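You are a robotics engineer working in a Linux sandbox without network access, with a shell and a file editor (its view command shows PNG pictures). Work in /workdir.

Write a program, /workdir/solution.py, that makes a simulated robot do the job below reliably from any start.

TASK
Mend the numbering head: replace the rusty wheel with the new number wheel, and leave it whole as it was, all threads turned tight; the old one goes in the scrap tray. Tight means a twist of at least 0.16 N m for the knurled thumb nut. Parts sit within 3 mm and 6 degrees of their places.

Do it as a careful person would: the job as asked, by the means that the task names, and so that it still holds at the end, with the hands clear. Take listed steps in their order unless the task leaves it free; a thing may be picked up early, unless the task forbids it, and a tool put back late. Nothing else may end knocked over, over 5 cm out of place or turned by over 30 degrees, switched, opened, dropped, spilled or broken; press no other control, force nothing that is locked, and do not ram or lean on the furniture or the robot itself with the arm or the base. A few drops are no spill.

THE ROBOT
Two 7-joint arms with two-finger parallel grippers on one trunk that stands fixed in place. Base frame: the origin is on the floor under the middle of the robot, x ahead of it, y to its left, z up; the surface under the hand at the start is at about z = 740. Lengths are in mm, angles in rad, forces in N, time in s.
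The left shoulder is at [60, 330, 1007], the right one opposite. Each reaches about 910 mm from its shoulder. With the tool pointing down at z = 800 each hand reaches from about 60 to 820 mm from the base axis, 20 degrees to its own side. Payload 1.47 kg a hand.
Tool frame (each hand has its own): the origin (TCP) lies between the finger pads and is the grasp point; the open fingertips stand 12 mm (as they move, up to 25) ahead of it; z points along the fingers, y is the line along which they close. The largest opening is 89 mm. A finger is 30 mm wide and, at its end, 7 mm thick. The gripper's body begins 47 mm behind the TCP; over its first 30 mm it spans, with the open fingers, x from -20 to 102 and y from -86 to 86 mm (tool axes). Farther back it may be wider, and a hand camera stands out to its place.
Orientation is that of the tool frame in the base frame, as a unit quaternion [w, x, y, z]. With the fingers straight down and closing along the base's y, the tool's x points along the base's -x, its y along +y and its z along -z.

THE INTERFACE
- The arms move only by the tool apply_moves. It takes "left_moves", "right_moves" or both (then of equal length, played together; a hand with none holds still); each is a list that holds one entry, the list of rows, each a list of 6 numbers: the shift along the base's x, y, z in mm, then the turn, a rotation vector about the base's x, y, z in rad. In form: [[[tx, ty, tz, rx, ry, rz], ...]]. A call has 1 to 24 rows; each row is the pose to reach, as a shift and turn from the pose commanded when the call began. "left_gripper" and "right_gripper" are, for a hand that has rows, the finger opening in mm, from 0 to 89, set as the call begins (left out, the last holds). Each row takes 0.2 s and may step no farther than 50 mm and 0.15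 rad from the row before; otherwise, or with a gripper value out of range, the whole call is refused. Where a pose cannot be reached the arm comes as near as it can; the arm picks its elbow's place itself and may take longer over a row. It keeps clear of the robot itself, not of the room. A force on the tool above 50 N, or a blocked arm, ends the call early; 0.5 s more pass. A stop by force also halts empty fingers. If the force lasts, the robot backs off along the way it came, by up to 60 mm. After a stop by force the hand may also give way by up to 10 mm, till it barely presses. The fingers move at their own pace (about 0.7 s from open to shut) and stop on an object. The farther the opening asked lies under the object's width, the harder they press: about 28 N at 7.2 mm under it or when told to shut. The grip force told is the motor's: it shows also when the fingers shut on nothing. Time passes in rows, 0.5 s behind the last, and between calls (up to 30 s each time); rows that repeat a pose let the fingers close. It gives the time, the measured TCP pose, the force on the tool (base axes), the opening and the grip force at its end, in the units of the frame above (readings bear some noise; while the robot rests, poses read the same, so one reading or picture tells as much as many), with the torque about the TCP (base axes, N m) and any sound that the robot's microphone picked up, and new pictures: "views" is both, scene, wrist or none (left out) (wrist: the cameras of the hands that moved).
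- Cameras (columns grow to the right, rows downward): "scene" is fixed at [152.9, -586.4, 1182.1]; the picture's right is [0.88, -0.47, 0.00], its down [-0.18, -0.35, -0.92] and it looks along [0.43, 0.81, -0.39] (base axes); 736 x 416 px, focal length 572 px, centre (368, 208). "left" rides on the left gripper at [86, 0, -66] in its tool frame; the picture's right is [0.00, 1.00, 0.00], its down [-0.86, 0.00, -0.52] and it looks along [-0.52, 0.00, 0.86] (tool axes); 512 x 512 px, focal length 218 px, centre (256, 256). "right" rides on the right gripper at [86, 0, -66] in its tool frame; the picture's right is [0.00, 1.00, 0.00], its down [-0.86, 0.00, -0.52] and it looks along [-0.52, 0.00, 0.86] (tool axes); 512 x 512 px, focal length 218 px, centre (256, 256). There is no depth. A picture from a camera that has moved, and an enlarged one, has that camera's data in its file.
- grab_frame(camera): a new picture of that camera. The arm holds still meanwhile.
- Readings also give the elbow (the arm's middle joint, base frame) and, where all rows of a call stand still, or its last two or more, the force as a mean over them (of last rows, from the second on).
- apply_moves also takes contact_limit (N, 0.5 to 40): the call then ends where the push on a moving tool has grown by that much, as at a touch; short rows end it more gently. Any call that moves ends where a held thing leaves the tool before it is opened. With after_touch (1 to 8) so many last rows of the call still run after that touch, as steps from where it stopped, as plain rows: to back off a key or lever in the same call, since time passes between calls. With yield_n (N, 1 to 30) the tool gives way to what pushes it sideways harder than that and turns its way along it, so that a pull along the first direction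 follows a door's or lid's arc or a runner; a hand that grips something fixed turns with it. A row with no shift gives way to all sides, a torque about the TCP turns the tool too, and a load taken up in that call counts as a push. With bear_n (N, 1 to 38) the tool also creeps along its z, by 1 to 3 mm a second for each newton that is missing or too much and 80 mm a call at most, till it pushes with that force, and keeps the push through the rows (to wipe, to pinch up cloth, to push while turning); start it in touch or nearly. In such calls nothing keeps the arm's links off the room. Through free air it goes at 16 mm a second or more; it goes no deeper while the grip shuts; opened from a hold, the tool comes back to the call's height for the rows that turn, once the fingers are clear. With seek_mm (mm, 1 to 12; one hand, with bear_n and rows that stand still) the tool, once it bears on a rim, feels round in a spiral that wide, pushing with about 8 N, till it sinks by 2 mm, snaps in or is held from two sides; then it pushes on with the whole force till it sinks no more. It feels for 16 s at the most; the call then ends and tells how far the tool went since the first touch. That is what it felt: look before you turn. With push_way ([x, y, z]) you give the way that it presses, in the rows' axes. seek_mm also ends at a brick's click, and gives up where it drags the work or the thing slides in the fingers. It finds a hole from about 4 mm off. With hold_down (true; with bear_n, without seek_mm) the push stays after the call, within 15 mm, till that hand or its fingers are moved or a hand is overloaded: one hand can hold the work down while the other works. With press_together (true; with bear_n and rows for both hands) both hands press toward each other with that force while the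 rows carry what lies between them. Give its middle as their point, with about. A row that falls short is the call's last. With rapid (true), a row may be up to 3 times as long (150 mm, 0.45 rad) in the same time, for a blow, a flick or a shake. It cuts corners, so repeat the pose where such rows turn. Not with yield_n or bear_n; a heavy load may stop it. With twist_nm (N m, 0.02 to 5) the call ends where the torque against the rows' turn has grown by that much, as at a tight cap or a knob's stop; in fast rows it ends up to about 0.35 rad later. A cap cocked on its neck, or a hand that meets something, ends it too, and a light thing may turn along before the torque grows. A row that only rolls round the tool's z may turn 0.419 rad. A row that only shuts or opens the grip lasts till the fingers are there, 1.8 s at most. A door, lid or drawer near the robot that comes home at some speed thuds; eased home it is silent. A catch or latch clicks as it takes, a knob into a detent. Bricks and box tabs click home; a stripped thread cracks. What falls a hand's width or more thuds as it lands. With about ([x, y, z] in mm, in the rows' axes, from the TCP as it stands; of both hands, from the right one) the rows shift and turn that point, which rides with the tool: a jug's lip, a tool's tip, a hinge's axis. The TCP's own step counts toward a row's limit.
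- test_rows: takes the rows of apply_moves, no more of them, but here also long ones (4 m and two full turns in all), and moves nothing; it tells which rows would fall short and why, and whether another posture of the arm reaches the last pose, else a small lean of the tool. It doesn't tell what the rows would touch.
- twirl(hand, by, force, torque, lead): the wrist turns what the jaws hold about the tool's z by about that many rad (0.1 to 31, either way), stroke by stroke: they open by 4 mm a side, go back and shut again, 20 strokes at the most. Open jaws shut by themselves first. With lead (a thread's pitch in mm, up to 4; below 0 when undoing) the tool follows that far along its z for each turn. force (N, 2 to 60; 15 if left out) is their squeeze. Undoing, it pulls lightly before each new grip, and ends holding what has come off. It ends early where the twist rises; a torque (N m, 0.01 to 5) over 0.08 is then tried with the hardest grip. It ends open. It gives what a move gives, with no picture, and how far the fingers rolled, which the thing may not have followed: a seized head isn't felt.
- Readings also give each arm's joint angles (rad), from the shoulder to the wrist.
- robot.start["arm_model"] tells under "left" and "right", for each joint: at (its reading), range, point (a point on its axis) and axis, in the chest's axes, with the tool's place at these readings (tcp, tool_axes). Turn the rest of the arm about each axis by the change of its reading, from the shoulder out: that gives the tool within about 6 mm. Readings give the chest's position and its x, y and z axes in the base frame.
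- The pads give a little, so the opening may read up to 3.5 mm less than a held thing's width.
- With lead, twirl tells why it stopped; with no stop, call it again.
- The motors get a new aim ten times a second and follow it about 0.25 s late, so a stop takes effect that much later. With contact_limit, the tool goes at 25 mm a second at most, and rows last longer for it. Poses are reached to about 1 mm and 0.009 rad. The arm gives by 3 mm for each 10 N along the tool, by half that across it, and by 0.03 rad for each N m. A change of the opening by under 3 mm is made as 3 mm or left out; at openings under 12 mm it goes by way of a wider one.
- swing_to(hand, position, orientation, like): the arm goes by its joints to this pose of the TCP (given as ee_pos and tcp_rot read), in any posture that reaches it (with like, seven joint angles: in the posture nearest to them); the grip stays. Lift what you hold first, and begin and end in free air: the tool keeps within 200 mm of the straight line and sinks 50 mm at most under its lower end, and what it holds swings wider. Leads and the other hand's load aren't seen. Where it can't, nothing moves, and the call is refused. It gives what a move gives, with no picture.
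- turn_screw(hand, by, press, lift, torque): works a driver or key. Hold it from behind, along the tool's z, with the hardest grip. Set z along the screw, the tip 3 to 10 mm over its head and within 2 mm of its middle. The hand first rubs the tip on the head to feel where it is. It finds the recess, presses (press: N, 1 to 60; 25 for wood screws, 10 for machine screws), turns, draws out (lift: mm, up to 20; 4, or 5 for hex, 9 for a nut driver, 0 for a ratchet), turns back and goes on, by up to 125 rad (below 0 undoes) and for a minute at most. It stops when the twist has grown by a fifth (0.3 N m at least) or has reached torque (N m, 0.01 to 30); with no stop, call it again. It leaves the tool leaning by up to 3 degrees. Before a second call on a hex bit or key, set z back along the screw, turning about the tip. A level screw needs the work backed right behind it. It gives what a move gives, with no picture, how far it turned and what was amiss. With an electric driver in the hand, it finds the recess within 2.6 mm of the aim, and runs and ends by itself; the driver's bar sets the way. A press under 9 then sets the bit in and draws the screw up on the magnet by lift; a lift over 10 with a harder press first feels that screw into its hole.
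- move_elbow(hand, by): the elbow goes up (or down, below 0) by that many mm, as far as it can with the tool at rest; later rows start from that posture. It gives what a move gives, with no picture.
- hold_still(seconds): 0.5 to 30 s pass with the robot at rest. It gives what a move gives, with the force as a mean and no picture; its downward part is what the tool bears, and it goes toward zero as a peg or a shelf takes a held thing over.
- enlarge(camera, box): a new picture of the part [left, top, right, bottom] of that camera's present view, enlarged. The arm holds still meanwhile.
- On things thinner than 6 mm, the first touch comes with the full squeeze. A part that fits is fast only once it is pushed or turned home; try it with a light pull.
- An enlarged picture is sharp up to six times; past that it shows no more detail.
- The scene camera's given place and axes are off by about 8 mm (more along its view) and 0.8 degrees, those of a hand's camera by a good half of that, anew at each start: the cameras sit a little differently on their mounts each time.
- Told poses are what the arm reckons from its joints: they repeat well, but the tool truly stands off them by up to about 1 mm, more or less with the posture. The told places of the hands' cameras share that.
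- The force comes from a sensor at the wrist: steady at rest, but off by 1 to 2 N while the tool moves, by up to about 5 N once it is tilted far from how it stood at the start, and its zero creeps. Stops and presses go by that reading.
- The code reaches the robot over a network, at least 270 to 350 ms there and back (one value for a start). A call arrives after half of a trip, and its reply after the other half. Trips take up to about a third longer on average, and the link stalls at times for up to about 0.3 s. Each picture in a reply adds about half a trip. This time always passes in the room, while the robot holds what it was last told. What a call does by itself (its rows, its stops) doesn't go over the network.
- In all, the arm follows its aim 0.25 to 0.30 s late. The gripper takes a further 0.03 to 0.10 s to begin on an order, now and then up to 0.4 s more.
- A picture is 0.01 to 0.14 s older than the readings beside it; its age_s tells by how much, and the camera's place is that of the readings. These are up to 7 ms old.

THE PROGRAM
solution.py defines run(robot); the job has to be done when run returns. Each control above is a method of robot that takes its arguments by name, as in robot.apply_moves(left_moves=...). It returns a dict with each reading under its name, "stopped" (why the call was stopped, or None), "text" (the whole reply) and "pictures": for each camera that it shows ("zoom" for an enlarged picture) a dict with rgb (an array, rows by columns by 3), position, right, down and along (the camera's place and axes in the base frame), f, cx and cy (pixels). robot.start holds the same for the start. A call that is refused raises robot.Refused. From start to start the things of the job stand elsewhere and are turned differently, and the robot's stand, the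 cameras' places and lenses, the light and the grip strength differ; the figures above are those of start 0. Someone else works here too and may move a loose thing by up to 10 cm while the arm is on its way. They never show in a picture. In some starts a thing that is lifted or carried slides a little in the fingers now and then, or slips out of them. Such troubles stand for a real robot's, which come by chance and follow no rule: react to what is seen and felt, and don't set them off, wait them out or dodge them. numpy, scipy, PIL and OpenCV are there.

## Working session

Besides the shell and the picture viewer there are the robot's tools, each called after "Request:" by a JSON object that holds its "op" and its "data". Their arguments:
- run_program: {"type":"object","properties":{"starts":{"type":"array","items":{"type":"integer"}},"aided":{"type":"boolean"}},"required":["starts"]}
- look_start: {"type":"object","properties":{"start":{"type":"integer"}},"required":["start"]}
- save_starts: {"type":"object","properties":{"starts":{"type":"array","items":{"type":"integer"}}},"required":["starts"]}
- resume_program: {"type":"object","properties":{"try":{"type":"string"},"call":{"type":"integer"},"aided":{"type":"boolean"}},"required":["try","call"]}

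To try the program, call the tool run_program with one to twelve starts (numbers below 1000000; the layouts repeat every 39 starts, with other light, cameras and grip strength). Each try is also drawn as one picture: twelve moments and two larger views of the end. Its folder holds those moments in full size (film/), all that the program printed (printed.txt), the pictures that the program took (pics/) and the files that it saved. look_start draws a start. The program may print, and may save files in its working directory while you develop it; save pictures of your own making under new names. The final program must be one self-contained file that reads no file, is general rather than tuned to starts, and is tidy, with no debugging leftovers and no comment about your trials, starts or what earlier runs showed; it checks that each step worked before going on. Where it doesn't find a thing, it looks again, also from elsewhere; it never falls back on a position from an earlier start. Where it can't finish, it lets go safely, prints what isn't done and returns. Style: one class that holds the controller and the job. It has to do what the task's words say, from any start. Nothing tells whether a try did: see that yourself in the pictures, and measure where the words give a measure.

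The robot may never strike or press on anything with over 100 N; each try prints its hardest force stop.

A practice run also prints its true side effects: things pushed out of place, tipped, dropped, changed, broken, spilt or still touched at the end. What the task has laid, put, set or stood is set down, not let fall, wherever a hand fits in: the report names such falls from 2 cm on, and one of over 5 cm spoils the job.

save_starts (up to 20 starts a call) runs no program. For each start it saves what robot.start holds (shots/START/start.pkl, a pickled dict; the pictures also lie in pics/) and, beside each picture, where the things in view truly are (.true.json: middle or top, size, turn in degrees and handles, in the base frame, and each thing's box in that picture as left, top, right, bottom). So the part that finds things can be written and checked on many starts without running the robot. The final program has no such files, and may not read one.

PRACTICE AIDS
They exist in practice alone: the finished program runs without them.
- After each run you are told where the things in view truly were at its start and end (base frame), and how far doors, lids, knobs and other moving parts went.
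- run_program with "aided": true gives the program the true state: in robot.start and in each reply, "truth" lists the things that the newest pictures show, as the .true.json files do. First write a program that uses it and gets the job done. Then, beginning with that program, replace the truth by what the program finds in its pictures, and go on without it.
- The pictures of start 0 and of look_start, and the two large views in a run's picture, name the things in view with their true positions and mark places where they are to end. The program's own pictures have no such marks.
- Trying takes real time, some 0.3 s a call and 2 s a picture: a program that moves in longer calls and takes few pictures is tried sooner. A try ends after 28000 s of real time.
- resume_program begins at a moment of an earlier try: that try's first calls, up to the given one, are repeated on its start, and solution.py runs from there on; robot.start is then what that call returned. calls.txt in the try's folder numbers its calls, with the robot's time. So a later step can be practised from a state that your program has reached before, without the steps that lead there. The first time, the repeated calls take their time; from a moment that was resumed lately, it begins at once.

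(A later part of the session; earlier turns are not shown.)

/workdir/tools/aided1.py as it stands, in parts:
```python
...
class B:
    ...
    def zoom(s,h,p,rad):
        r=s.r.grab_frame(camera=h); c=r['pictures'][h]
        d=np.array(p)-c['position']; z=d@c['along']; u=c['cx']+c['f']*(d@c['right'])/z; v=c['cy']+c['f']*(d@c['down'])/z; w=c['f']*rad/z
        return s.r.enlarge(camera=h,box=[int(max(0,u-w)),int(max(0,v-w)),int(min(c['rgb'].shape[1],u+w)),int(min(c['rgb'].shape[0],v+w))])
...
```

Request:
{"op": "run_program", "data": {"starts": [195071,195072,195073,195074,195075,195076,195077,195078,195079,195080,195081,195082]}}

```text
start 195071: the program ran to its end; ended at 620 s after 296 calls; force stops 0; side effects: none; picture: runs/057_start195071/film.png
truly, at the start (base frame, mm): numbering head stand middle [681.0, 170.0, 796.0], turned -51.0 degrees; number wheel middle [675.0, 165.0, 778.0], turned -51.0 degrees; number wheel middle [675.0, 165.0, 790.0], turned -51.0 degrees; number wheel middle [675.0, 165.0, 802.0], turned -51.0 degrees; new number wheel middle [752.0, -90.0, 746.0], turned -54.0 degrees; number wheel middle [675.0, 165.0, 826.0], turned -51.0 degrees; end plate middle [687.0, 174.0, 836.0], turned -51.0 degrees; knurled thumb nut middle [675.0, 165.0, 849.0], turned -51.0 degrees; rusty wheel middle [675.0, 165.0, 814.0], turned -51.0 degrees; scrap top [584.0, 405.0, 744.0], turned -76.0 degrees; scrap tray middle [584.0, 405.0, 751.0], turned -76.0 degrees
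truly, at the end (base frame, mm): numbering head stand middle [681.0, 170.0, 796.0], turned -51.0 degrees; number wheel middle [675.0, 165.0, 778.0], turned -51.0 degrees; number wheel middle [675.0, 165.0, 790.0], turned -51.0 degrees; number wheel middle [675.0, 165.0, 802.0], turned -51.0 degrees; new number wheel middle [675.0, 165.0, 814.0], turned -51.0 degrees; number wheel middle [675.0, 165.0, 826.0], turned -52.0 degrees; end plate middle [687.0, 174.0, 836.0], turned -51.0 degrees; knurled thumb nut middle [675.0, 165.0, 849.0], turned -73.0 degrees; rusty wheel middle [585.0, 406.0, 750.0], turned -63.0 degrees; scrap top [584.0, 405.0, 744.0], turned -76.0 degrees; scrap tray middle [584.0, 405.0, 751.0], turned -76.0 degrees
The head is mended and its nut is tight; the rusty wheel is in the scrap tray.

start 195072: the program ran to its end; ended at 584 s after 296 calls; force stops 0; side effects: none; picture: runs/057_start195072/film.png
truly, at the start (base frame, mm): numbering head stand middle [662.0, 365.0, 796.0], turned -45.0 degrees; number wheel middle [656.0, 360.0, 778.0], turned -45.0 degrees; number wheel middle [656.0, 360.0, 790.0], turned -45.0 degrees; number wheel middle [656.0, 360.0, 802.0], turned -45.0 degrees; new number wheel middle [637.0, 161.0, 746.0], turned -25.0 degrees; number wheel middle [656.0, 360.0, 826.0], turned -45.0 degrees; end plate middle [667.0, 370.0, 836.0], turned -45.0 degrees; knurled thumb nut middle [656.0, 360.0, 849.0], turned -45.0 degrees; rusty wheel middle [656.0, 360.0, 814.0], turned -45.0 degrees; scrap top [612.0, 543.0, 744.0], turned -93.0 degrees; scrap tray middle [612.0, 543.0, 751.0], turned -93.0 degrees
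truly, at the end (base frame, mm): numbering head stand middle [662.0, 365.0, 796.0], turned -45.0 degrees; number wheel middle [656.0, 360.0, 778.0], turned -45.0 degrees; number wheel middle [656.0, 360.0, 790.0], turned -45.0 degrees; number wheel middle [656.0, 360.0, 802.0], turned -45.0 degrees; new number wheel middle [657.0, 360.0, 814.0], turned -45.0 degrees; number wheel middle [657.0, 360.0, 826.0], turned -45.0 degrees; end plate middle [667.0, 370.0, 836.0], turned -45.0 degrees; knurled thumb nut middle [656.0, 360.0, 849.0], turned -72.0 degrees; rusty wheel middle [611.0, 545.0, 750.0], turned 67.0 degrees; scrap top [612.0, 543.0, 744.0], turned -93.0 degrees; scrap tray middle [612.0, 543.0, 751.0], turned -93.0 degrees
Setback: the end plate is no longer where it was seen.
The head is mended and its nut is tight; the rusty wheel is in the scrap tray.

start 195073: the program ran to its end; ended at 626 s after 311 calls; force stops 0; side effects: none; picture: runs/057_start195073/film.png
truly, at the start (base frame, mm): numbering head stand middle [607.0, 1.0, 796.0], turned -121.0 degrees; number wheel middle [600.0, 5.0, 778.0], turned -121.0 degrees; number wheel middle [600.0, 5.0, 790.0], turned -121.0 degrees; number wheel middle [600.0, 5.0, 802.0], turned -121.0 degrees; new number wheel middle [600.0, -199.0, 746.0], turned 74.0 degrees; number wheel middle [600.0, 5.0, 826.0], turned -121.0 degrees; end plate middle [613.0, -3.0, 836.0], turned -121.0 degrees; knurled thumb nut middle [600.0, 5.0, 849.0], turned -121.0 degrees; rusty wheel middle [600.0, 5.0, 814.0], turned -121.0 degrees; scrap top [658.0, 166.0, 744.0], turned -95.0 degrees; scrap tray middle [658.0, 166.0, 751.0], turned -95.0 degrees
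truly, at the end (base frame, mm): numbering head stand middle [607.0, 1.0, 796.0], turned -121.0 degrees; number wheel middle [600.0, 5.0, 778.0], turned -121.0 degrees; number wheel middle [600.0, 5.0, 790.0], turned -121.0 degrees; number wheel middle [600.0, 5.0, 802.0], turned -121.0 degrees; new number wheel middle [601.0, 5.0, 814.0], turned -120.0 degrees; number wheel middle [601.0, 5.0, 826.0], turned -121.0 degrees; end plate middle [613.0, -2.0, 836.0], turned -120.0 degrees; knurled thumb nut middle [600.0, 5.0, 849.0], turned 3.0 degrees; rusty wheel middle [659.0, 166.0, 750.0], turned -119.0 degrees; scrap top [658.0, 166.0, 744.0], turned -95.0 degrees
Setback: the rusty wheel is no longer where it was seen.
The head is mended and its nut is tight; the rusty wheel is in the scrap tray.

start 195074: the program ran to its end; ended at 649 s after 309 calls; force stops 0; side effects: none; picture: runs/057_start195074/film.png
truly, at the start (base frame, mm): numbering head stand middle [643.0, -73.0, 796.0], turned -75.0 degrees; number wheel middle [635.0, -75.0, 778.0], turned -75.0 degrees; number wheel middle [635.0, -75.0, 790.0], turned -75.0 degrees; number wheel middle [635.0, -75.0, 802.0], turned -75.0 degrees; new number wheel middle [501.0, -236.0, 746.0], turned 119.0 degrees; number wheel middle [635.0, -75.0, 826.0], turned -75.0 degrees; end plate middle [649.0, -71.0, 836.0], turned -75.0 degrees; knurled thumb nut middle [635.0, -75.0, 849.0], turned -75.0 degrees; rusty wheel middle [635.0, -75.0, 814.0], turned -75.0 degrees; scrap top [648.0, 181.0, 744.0], turned -80.0 degrees; scrap tray middle [648.0, 181.0, 751.0], turned -80.0 degrees
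truly, at the end (base frame, mm): numbering head stand middle [643.0, -73.0, 796.0], turned -75.0 degrees; number wheel middle [635.0, -75.0, 778.0], turned -75.0 degrees; number wheel middle [635.0, -75.0, 790.0], turned -75.0 degrees; number wheel middle [635.0, -75.0, 802.0], turned -75.0 degrees; new number wheel middle [635.0, -75.0, 814.0], turned -75.0 degrees; number wheel middle [635.0, -74.0, 826.0], turned -75.0 degrees; end plate middle [649.0, -70.0, 836.0], turned -75.0 degrees; knurled thumb nut middle [635.0, -75.0, 849.0], turned 9.0 degrees; rusty wheel middle [651.0, 180.0, 750.0], turned -98.0 degrees; scrap top [648.0, 181.0, 744.0], turned -80.0 degrees
The head is mended and its nut is tight; the rusty wheel is in the scrap tray.

start 195075: the program ran to its end; ended at 727 s after 346 calls; force stops 0; side effects: none; picture: runs/057_start195075/film.png
truly, at the start (base frame, mm): numbering head stand middle [523.0, -123.0, 796.0], turned -51.0 degrees; number wheel middle [517.0, -128.0, 778.0], turned -51.0 degrees; number wheel middle [517.0, -128.0, 790.0], turned -51.0 degrees; number wheel middle [517.0, -128.0, 802.0], turned -51.0 degrees; new number wheel middle [600.0, -264.0, 746.0], turned 94.0 degrees; number wheel middle [517.0, -128.0, 826.0], turned -51.0 degrees; end plate middle [528.0, -119.0, 836.0], turned -51.0 degrees; knurled thumb nut middle [517.0, -128.0, 849.0], turned -50.0 degrees; rusty wheel middle [517.0, -128.0, 814.0], turned -51.0 degrees; scrap top [607.0, 149.0, 744.0], turned -86.0 degrees; scrap tray middle [607.0, 149.0, 751.0], turned -86.0 degrees
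truly, at the end (base frame, mm): numbering head stand middle [523.0, -123.0, 796.0], turned -51.0 degrees; number wheel middle [517.0, -128.0, 778.0], turned -51.0 degrees; number wheel middle [517.0, -128.0, 790.0], turned -51.0 degrees; number wheel middle [517.0, -128.0, 802.0], turned -51.0 degrees; new number wheel middle [517.0, -128.0, 814.0], turned -50.0 degrees; number wheel middle [517.0, -129.0, 826.0], turned -50.0 degrees; end plate middle [529.0, -119.0, 836.0], turned -50.0 degrees; knurled thumb nut middle [517.0, -128.0, 849.0], turned -54.0 degrees; rusty wheel middle [609.0, 148.0, 750.0], turned -103.0 degrees; scrap top [607.0, 149.0, 744.0], turned -86.0 degrees
Setback: the end plate slipped from the fingers.
Setback: the new wheel slipped from the fingers.
The head is mended and its nut is tight; the rusty wheel is in the scrap tray.

start 195076: the program ran to its end; ended at 630 s after 309 calls; force stops 0; side effects: none; picture: runs/057_start195076/film.png
truly, at the start (base frame, mm): numbering head stand middle [682.0, -310.0, 796.0], turned 178.0 degrees; number wheel middle [682.0, -302.0, 778.0], turned 178.0 degrees; number wheel middle [682.0, -302.0, 790.0], turned 178.0 degrees; number wheel middle [682.0, -302.0, 802.0], turned 178.0 degrees; new number wheel middle [714.0, -484.0, 746.0], turned -131.0 degrees; number wheel middle [682.0, -302.0, 826.0], turned 178.0 degrees; end plate middle [681.0, -317.0, 836.0], turned 178.0 degrees; knurled thumb nut middle [682.0, -302.0, 849.0], turned 178.0 degrees; rusty wheel middle [682.0, -302.0, 814.0], turned 178.0 degrees; scrap top [740.0, -61.0, 744.0], turned -104.0 degrees; scrap tray middle [740.0, -61.0, 751.0], turned -104.0 degrees
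truly, at the end (base frame, mm): numbering head stand middle [682.0, -310.0, 796.0], turned 178.0 degrees; number wheel middle [682.0, -302.0, 778.0], turned 178.0 degrees; number wheel middle [682.0, -302.0, 790.0], turned 178.0 degrees; number wheel middle [682.0, -302.0, 802.0], turned 178.0 degrees; new number wheel middle [682.0, -302.0, 814.0], turned 178.0 degrees; number wheel middle [682.0, -302.0, 826.0], turned 178.0 degrees; end plate middle [682.0, -317.0, 836.0], turned 178.0 degrees; knurled thumb nut middle [682.0, -302.0, 849.0], turned -25.0 degrees; rusty wheel middle [720.0, -67.0, 750.0], turned -123.0 degrees; scrap top [740.0, -61.0, 744.0], turned -104.0 degrees
The head is mended and its nut is tight; the rusty wheel is in the scrap tray.

start 195077: the program ran to its end; ended at 568 s after 288 calls; force stops 0; side effects: none; picture: runs/057_start195077/film.png
truly, at the start (base frame, mm): numbering head stand middle [616.0, -278.0, 796.0], turned -143.0 degrees; number wheel middle [611.0, -271.0, 778.0], turned -143.0 degrees; number wheel middle [611.0, -271.0, 790.0], turned -143.0 degrees; number wheel middle [611.0, -271.0, 802.0], turned -143.0 degrees; new number wheel middle [662.0, -466.0, 746.0], turned 24.0 degrees; number wheel middle [611.0, -271.0, 826.0], turned -143.0 degrees; end plate middle [620.0, -283.0, 836.0], turned -143.0 degrees; knurled thumb nut middle [611.0, -271.0, 849.0], turned -143.0 degrees; rusty wheel middle [611.0, -271.0, 814.0], turned -143.0 degrees; scrap top [648.0, -91.0, 744.0], turned -91.0 degrees; scrap tray middle [648.0, -91.0, 751.0], turned -91.0 degrees
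truly, at the end (base frame, mm): numbering head stand middle [616.0, -278.0, 796.0], turned -143.0 degrees; number wheel middle [611.0, -271.0, 778.0], turned -143.0 degrees; number wheel middle [611.0, -271.0, 790.0], turned -143.0 degrees; number wheel middle [611.0, -271.0, 802.0], turned -143.0 degrees; new number wheel middle [611.0, -271.0, 814.0], turned -143.0 degrees; number wheel middle [611.0, -271.0, 826.0], turned -143.0 degrees; end plate middle [621.0, -283.0, 836.0], turned -143.0 degrees; knurled thumb nut middle [611.0, -271.0, 849.0], turned -34.0 degrees; rusty wheel middle [651.0, -90.0, 750.0], turned -108.0 degrees; scrap top [648.0, -91.0, 744.0], turned -91.0 degrees
The head is mended and its nut is tight; the rusty wheel is in the scrap tray.

start 195078: the program ran to its end; ended at 594 s after 294 calls; force stops 0; side effects: none; picture: runs/057_start195078/film.png
truly, at the start (base frame, mm): numbering head stand middle [483.0, 87.0, 796.0], turned -43.0 degrees; number wheel middle [478.0, 81.0, 778.0], turned -43.0 degrees; number wheel middle [478.0, 81.0, 790.0], turned -43.0 degrees; number wheel middle [478.0, 81.0, 802.0], turned -43.0 degrees; new number wheel middle [629.0, -140.0, 746.0], turned 157.0 degrees; number wheel middle [478.0, 81.0, 826.0], turned -43.0 degrees; end plate middle [488.0, 92.0, 836.0], turned -43.0 degrees; knurled thumb nut middle [478.0, 81.0, 849.0], turned -43.0 degrees; rusty wheel middle [478.0, 81.0, 814.0], turned -43.0 degrees; scrap top [618.0, 239.0, 744.0], turned -81.0 degrees; scrap tray middle [618.0, 239.0, 751.0], turned -81.0 degrees
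truly, at the end (base frame, mm): numbering head stand middle [483.0, 87.0, 796.0], turned -43.0 degrees; number wheel middle [478.0, 81.0, 778.0], turned -43.0 degrees; number wheel middle [478.0, 81.0, 790.0], turned -43.0 degrees; number wheel middle [478.0, 81.0, 802.0], turned -43.0 degrees; new number wheel middle [478.0, 81.0, 814.0], turned -44.0 degrees; number wheel middle [478.0, 81.0, 826.0], turned -43.0 degrees; end plate middle [489.0, 92.0, 836.0], turned -43.0 degrees; knurled thumb nut middle [478.0, 81.0, 849.0], turned -98.0 degrees; rusty wheel middle [621.0, 240.0, 750.0], turned -98.0 degrees; scrap top [618.0, 239.0, 744.0], turned -81.0 degrees; scrap tray middle [618.0, 239.0, 751.0], turned -81.0 degrees
The head is mended and its nut is tight; the rusty wheel is in the scrap tray.

start 195079: the program ran to its end; ended at 651 s after 315 calls; force stops 0; side effects: none; picture: runs/057_start195079/film.png
truly, at the start (base frame, mm): numbering head stand middle [594.0, -23.0, 796.0], turned -75.0 degrees; number wheel middle [587.0, -25.0, 778.0], turned -75.0 degrees; number wheel middle [587.0, -25.0, 790.0], turned -75.0 degrees; number wheel middle [587.0, -25.0, 802.0], turned -75.0 degrees; new number wheel middle [546.0, -281.0, 746.0], turned -21.0 degrees; number wheel middle [587.0, -25.0, 826.0], turned -75.0 degrees; end plate middle [601.0, -21.0, 836.0], turned -75.0 degrees; knurled thumb nut middle [587.0, -25.0, 849.0], turned -75.0 degrees; rusty wheel middle [587.0, -25.0, 814.0], turned -75.0 degrees; scrap top [737.0, 205.0, 744.0], turned -102.0 degrees
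truly, at the end (base frame, mm): numbering head stand middle [594.0, -23.0, 796.0], turned -75.0 degrees; number wheel middle [587.0, -25.0, 778.0], turned -75.0 degrees; number wheel middle [587.0, -25.0, 790.0], turned -75.0 degrees; number wheel middle [587.0, -25.0, 802.0], turned -75.0 degrees; new number wheel middle [587.0, -25.0, 814.0], turned -75.0 degrees; number wheel middle [587.0, -25.0, 826.0], turned -75.0 degrees; end plate middle [601.0, -22.0, 836.0], turned -75.0 degrees; knurled thumb nut middle [587.0, -25.0, 849.0], turned -68.0 degrees; rusty wheel middle [740.0, 206.0, 750.0], turned -52.0 degrees; scrap top [737.0, 205.0, 744.0], turned -102.0 degrees
Setback: the rusty wheel slipped from the fingers.
Setback: the new wheel is no longer where it was seen.
The head is mended and its nut is tight; the rusty wheel is in the scrap tray.

start 195080: the program ran to its end; ended at 585 s after 285 calls; force stops 0; side effects: none; picture: runs/057_start195080/film.png
truly, at the start (base frame, mm): numbering head stand middle [650.0, -163.0, 796.0], turned -132.0 degrees; number wheel middle [644.0, -158.0, 778.0], turned -132.0 degrees; number wheel middle [644.0, -158.0, 790.0], turned -132.0 degrees; number wheel middle [644.0, -158.0, 802.0], turned -132.0 degrees; new number wheel middle [642.0, -334.0, 746.0], turned 40.0 degrees; number wheel middle [644.0, -158.0, 826.0], turned -132.0 degrees; end plate middle [655.0, -168.0, 836.0], turned -132.0 degrees; knurled thumb nut middle [644.0, -158.0, 849.0], turned -132.0 degrees; rusty wheel middle [644.0, -158.0, 814.0], turned -132.0 degrees; scrap top [627.0, 41.0, 744.0], turned -80.0 degrees; scrap tray middle [627.0, 41.0, 751.0], turned -80.0 degrees
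truly, at the end (base frame, mm): numbering head stand middle [650.0, -163.0, 796.0], turned -132.0 degrees; number wheel middle [644.0, -158.0, 778.0], turned -132.0 degrees; number wheel middle [644.0, -158.0, 790.0], turned -132.0 degrees; number wheel middle [644.0, -158.0, 802.0], turned -132.0 degrees; new number wheel middle [644.0, -158.0, 814.0], turned -131.0 degrees; number wheel middle [644.0, -158.0, 826.0], turned -132.0 degrees; end plate middle [655.0, -167.0, 836.0], turned -132.0 degrees; knurled thumb nut middle [644.0, -158.0, 849.0], turned -47.0 degrees; rusty wheel middle [630.0, 42.0, 750.0], turned -98.0 degrees; scrap top [627.0, 41.0, 744.0], turned -80.0 degrees
The head is mended and its nut is tight; the rusty wheel is in the scrap tray.

start 195081: the program ran to its end; ended at 575 s after 282 calls; force stops 0; side effects: none; picture: runs/057_start195081/film.png
truly, at the start (base frame, mm): numbering head stand middle [574.0, -139.0, 796.0], turned -124.0 degrees; number wheel middle [567.0, -135.0, 778.0], turned -124.0 degrees; number wheel middle [567.0, -135.0, 790.0], turned -124.0 degrees; number wheel middle [567.0, -135.0, 802.0], turned -124.0 degrees; new number wheel middle [618.0, -388.0, 746.0], turned -147.0 degrees; number wheel middle [567.0, -135.0, 826.0], turned -124.0 degrees; end plate middle [580.0, -143.0, 836.0], turned -124.0 degrees; knurled thumb nut middle [567.0, -135.0, 849.0], turned -124.0 degrees; rusty wheel middle [567.0, -135.0, 814.0], turned -124.0 degrees; scrap top [635.0, 99.0, 744.0], turned -76.0 degrees; scrap tray middle [635.0, 99.0, 751.0], turned -76.0 degrees
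truly, at the end (base frame, mm): numbering head stand middle [574.0, -139.0, 796.0], turned -124.0 degrees; number wheel middle [567.0, -135.0, 778.0], turned -124.0 degrees; number wheel middle [567.0, -135.0, 790.0], turned -124.0 degrees; number wheel middle [567.0, -135.0, 802.0], turned -124.0 degrees; new number wheel middle [568.0, -135.0, 814.0], turned -124.0 degrees; number wheel middle [568.0, -135.0, 826.0], turned -123.0 degrees; end plate middle [580.0, -143.0, 836.0], turned -124.0 degrees; knurled thumb nut middle [567.0, -135.0, 849.0], turned -39.0 degrees; rusty wheel middle [627.0, 95.0, 750.0], turned -93.0 degrees; scrap top [635.0, 99.0, 744.0], turned -76.0 degrees
The head is mended and its nut is tight; the rusty wheel is in the scrap tray.

start 195082: the program ran to its end; ended at 619 s after 304 calls; force stops 0; side effects: none; picture: runs/057_start195082/film.png
truly, at the start (base frame, mm): numbering head stand middle [647.0, 1.0, 796.0], turned -122.0 degrees; number wheel middle [640.0, 5.0, 778.0], turned -122.0 degrees; number wheel middle [640.0, 5.0, 790.0], turned -122.0 degrees; number wheel middle [640.0, 5.0, 802.0], turned -122.0 degrees; new number wheel middle [663.0, -140.0, 746.0], turned -168.0 degrees; number wheel middle [640.0, 5.0, 826.0], turned -122.0 degrees; end plate middle [653.0, -3.0, 836.0], turned -122.0 degrees; knurled thumb nut middle [640.0, 5.0, 849.0], turned -122.0 degrees; rusty wheel middle [640.0, 5.0, 814.0], turned -122.0 degrees; scrap top [628.0, 210.0, 744.0], turned -93.0 degrees; scrap tray middle [628.0, 210.0, 751.0], turned -93.0 degrees
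truly, at the end (base frame, mm): numbering head stand middle [647.0, 1.0, 796.0], turned -122.0 degrees; number wheel middle [640.0, 5.0, 778.0], turned -122.0 degrees; number wheel middle [640.0, 5.0, 790.0], turned -122.0 degrees; number wheel middle [640.0, 5.0, 802.0], turned -122.0 degrees; new number wheel middle [640.0, 6.0, 814.0], turned -122.0 degrees; number wheel middle [640.0, 6.0, 826.0], turned -122.0 degrees; end plate middle [653.0, -2.0, 836.0], turned -122.0 degrees; knurled thumb nut middle [640.0, 5.0, 849.0], turned -97.0 degrees; rusty wheel middle [631.0, 212.0, 750.0], turned -155.0 degrees; scrap top [628.0, 210.0, 744.0], turned -93.0 degrees
The head is mended and its nut is tight; the rusty wheel is in the scrap tray.
```

```bash
cd /workdir && cmp solution.py final_f.py && cmp solution.py runs/057_start195082/solution.py && echo "solution.py is the tested build"; cat runs/057_*/printed.txt | sort | uniq -c; python3 - <<'E'
import glob,cv2,numpy as np
ims=[]
for d in sorted(glob.glob('runs/057_*')):
    f=sorted(glob.glob(d+'/pics/*zoom.png'))[-1]
    im=cv2.resize(cv2.imread(f),(220,220),interpolation=cv2.INTER_AREA)[::-1,::-1].copy(); cv2.putText(im,d[-6:],(2,14),0,0.5,(0,255,255),1); ims.append(im)
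cv2.imwrite('view/ends.png',np.vstack([np.hstack(ims[:6]),np.hstack(ims[6:])]))
E
```

```text
solution.py is the tested build
      1 Setback: the end plate is no longer where it was seen.
      1 Setback: the end plate slipped from the fingers.
      1 Setback: the new wheel is no longer where it was seen.
      1 Setback: the new wheel slipped from the fingers.
      1 Setback: the rusty wheel is no longer where it was seen.
      1 Setback: the rusty wheel slipped from the fingers.
     12 The head is mended and its nut is tight; the rusty wheel is in the scrap tray.
```

View /workdir/view/ends.png

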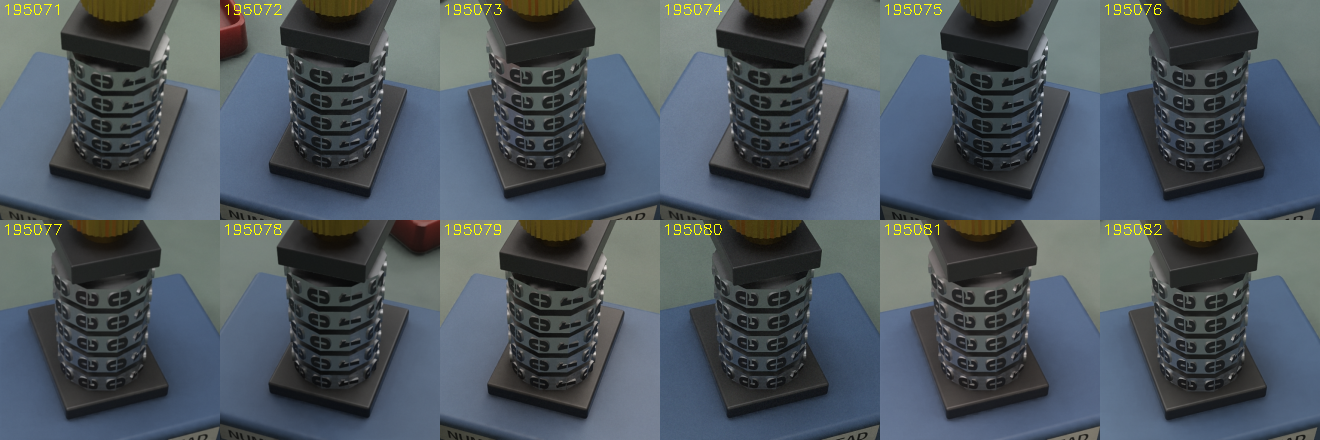

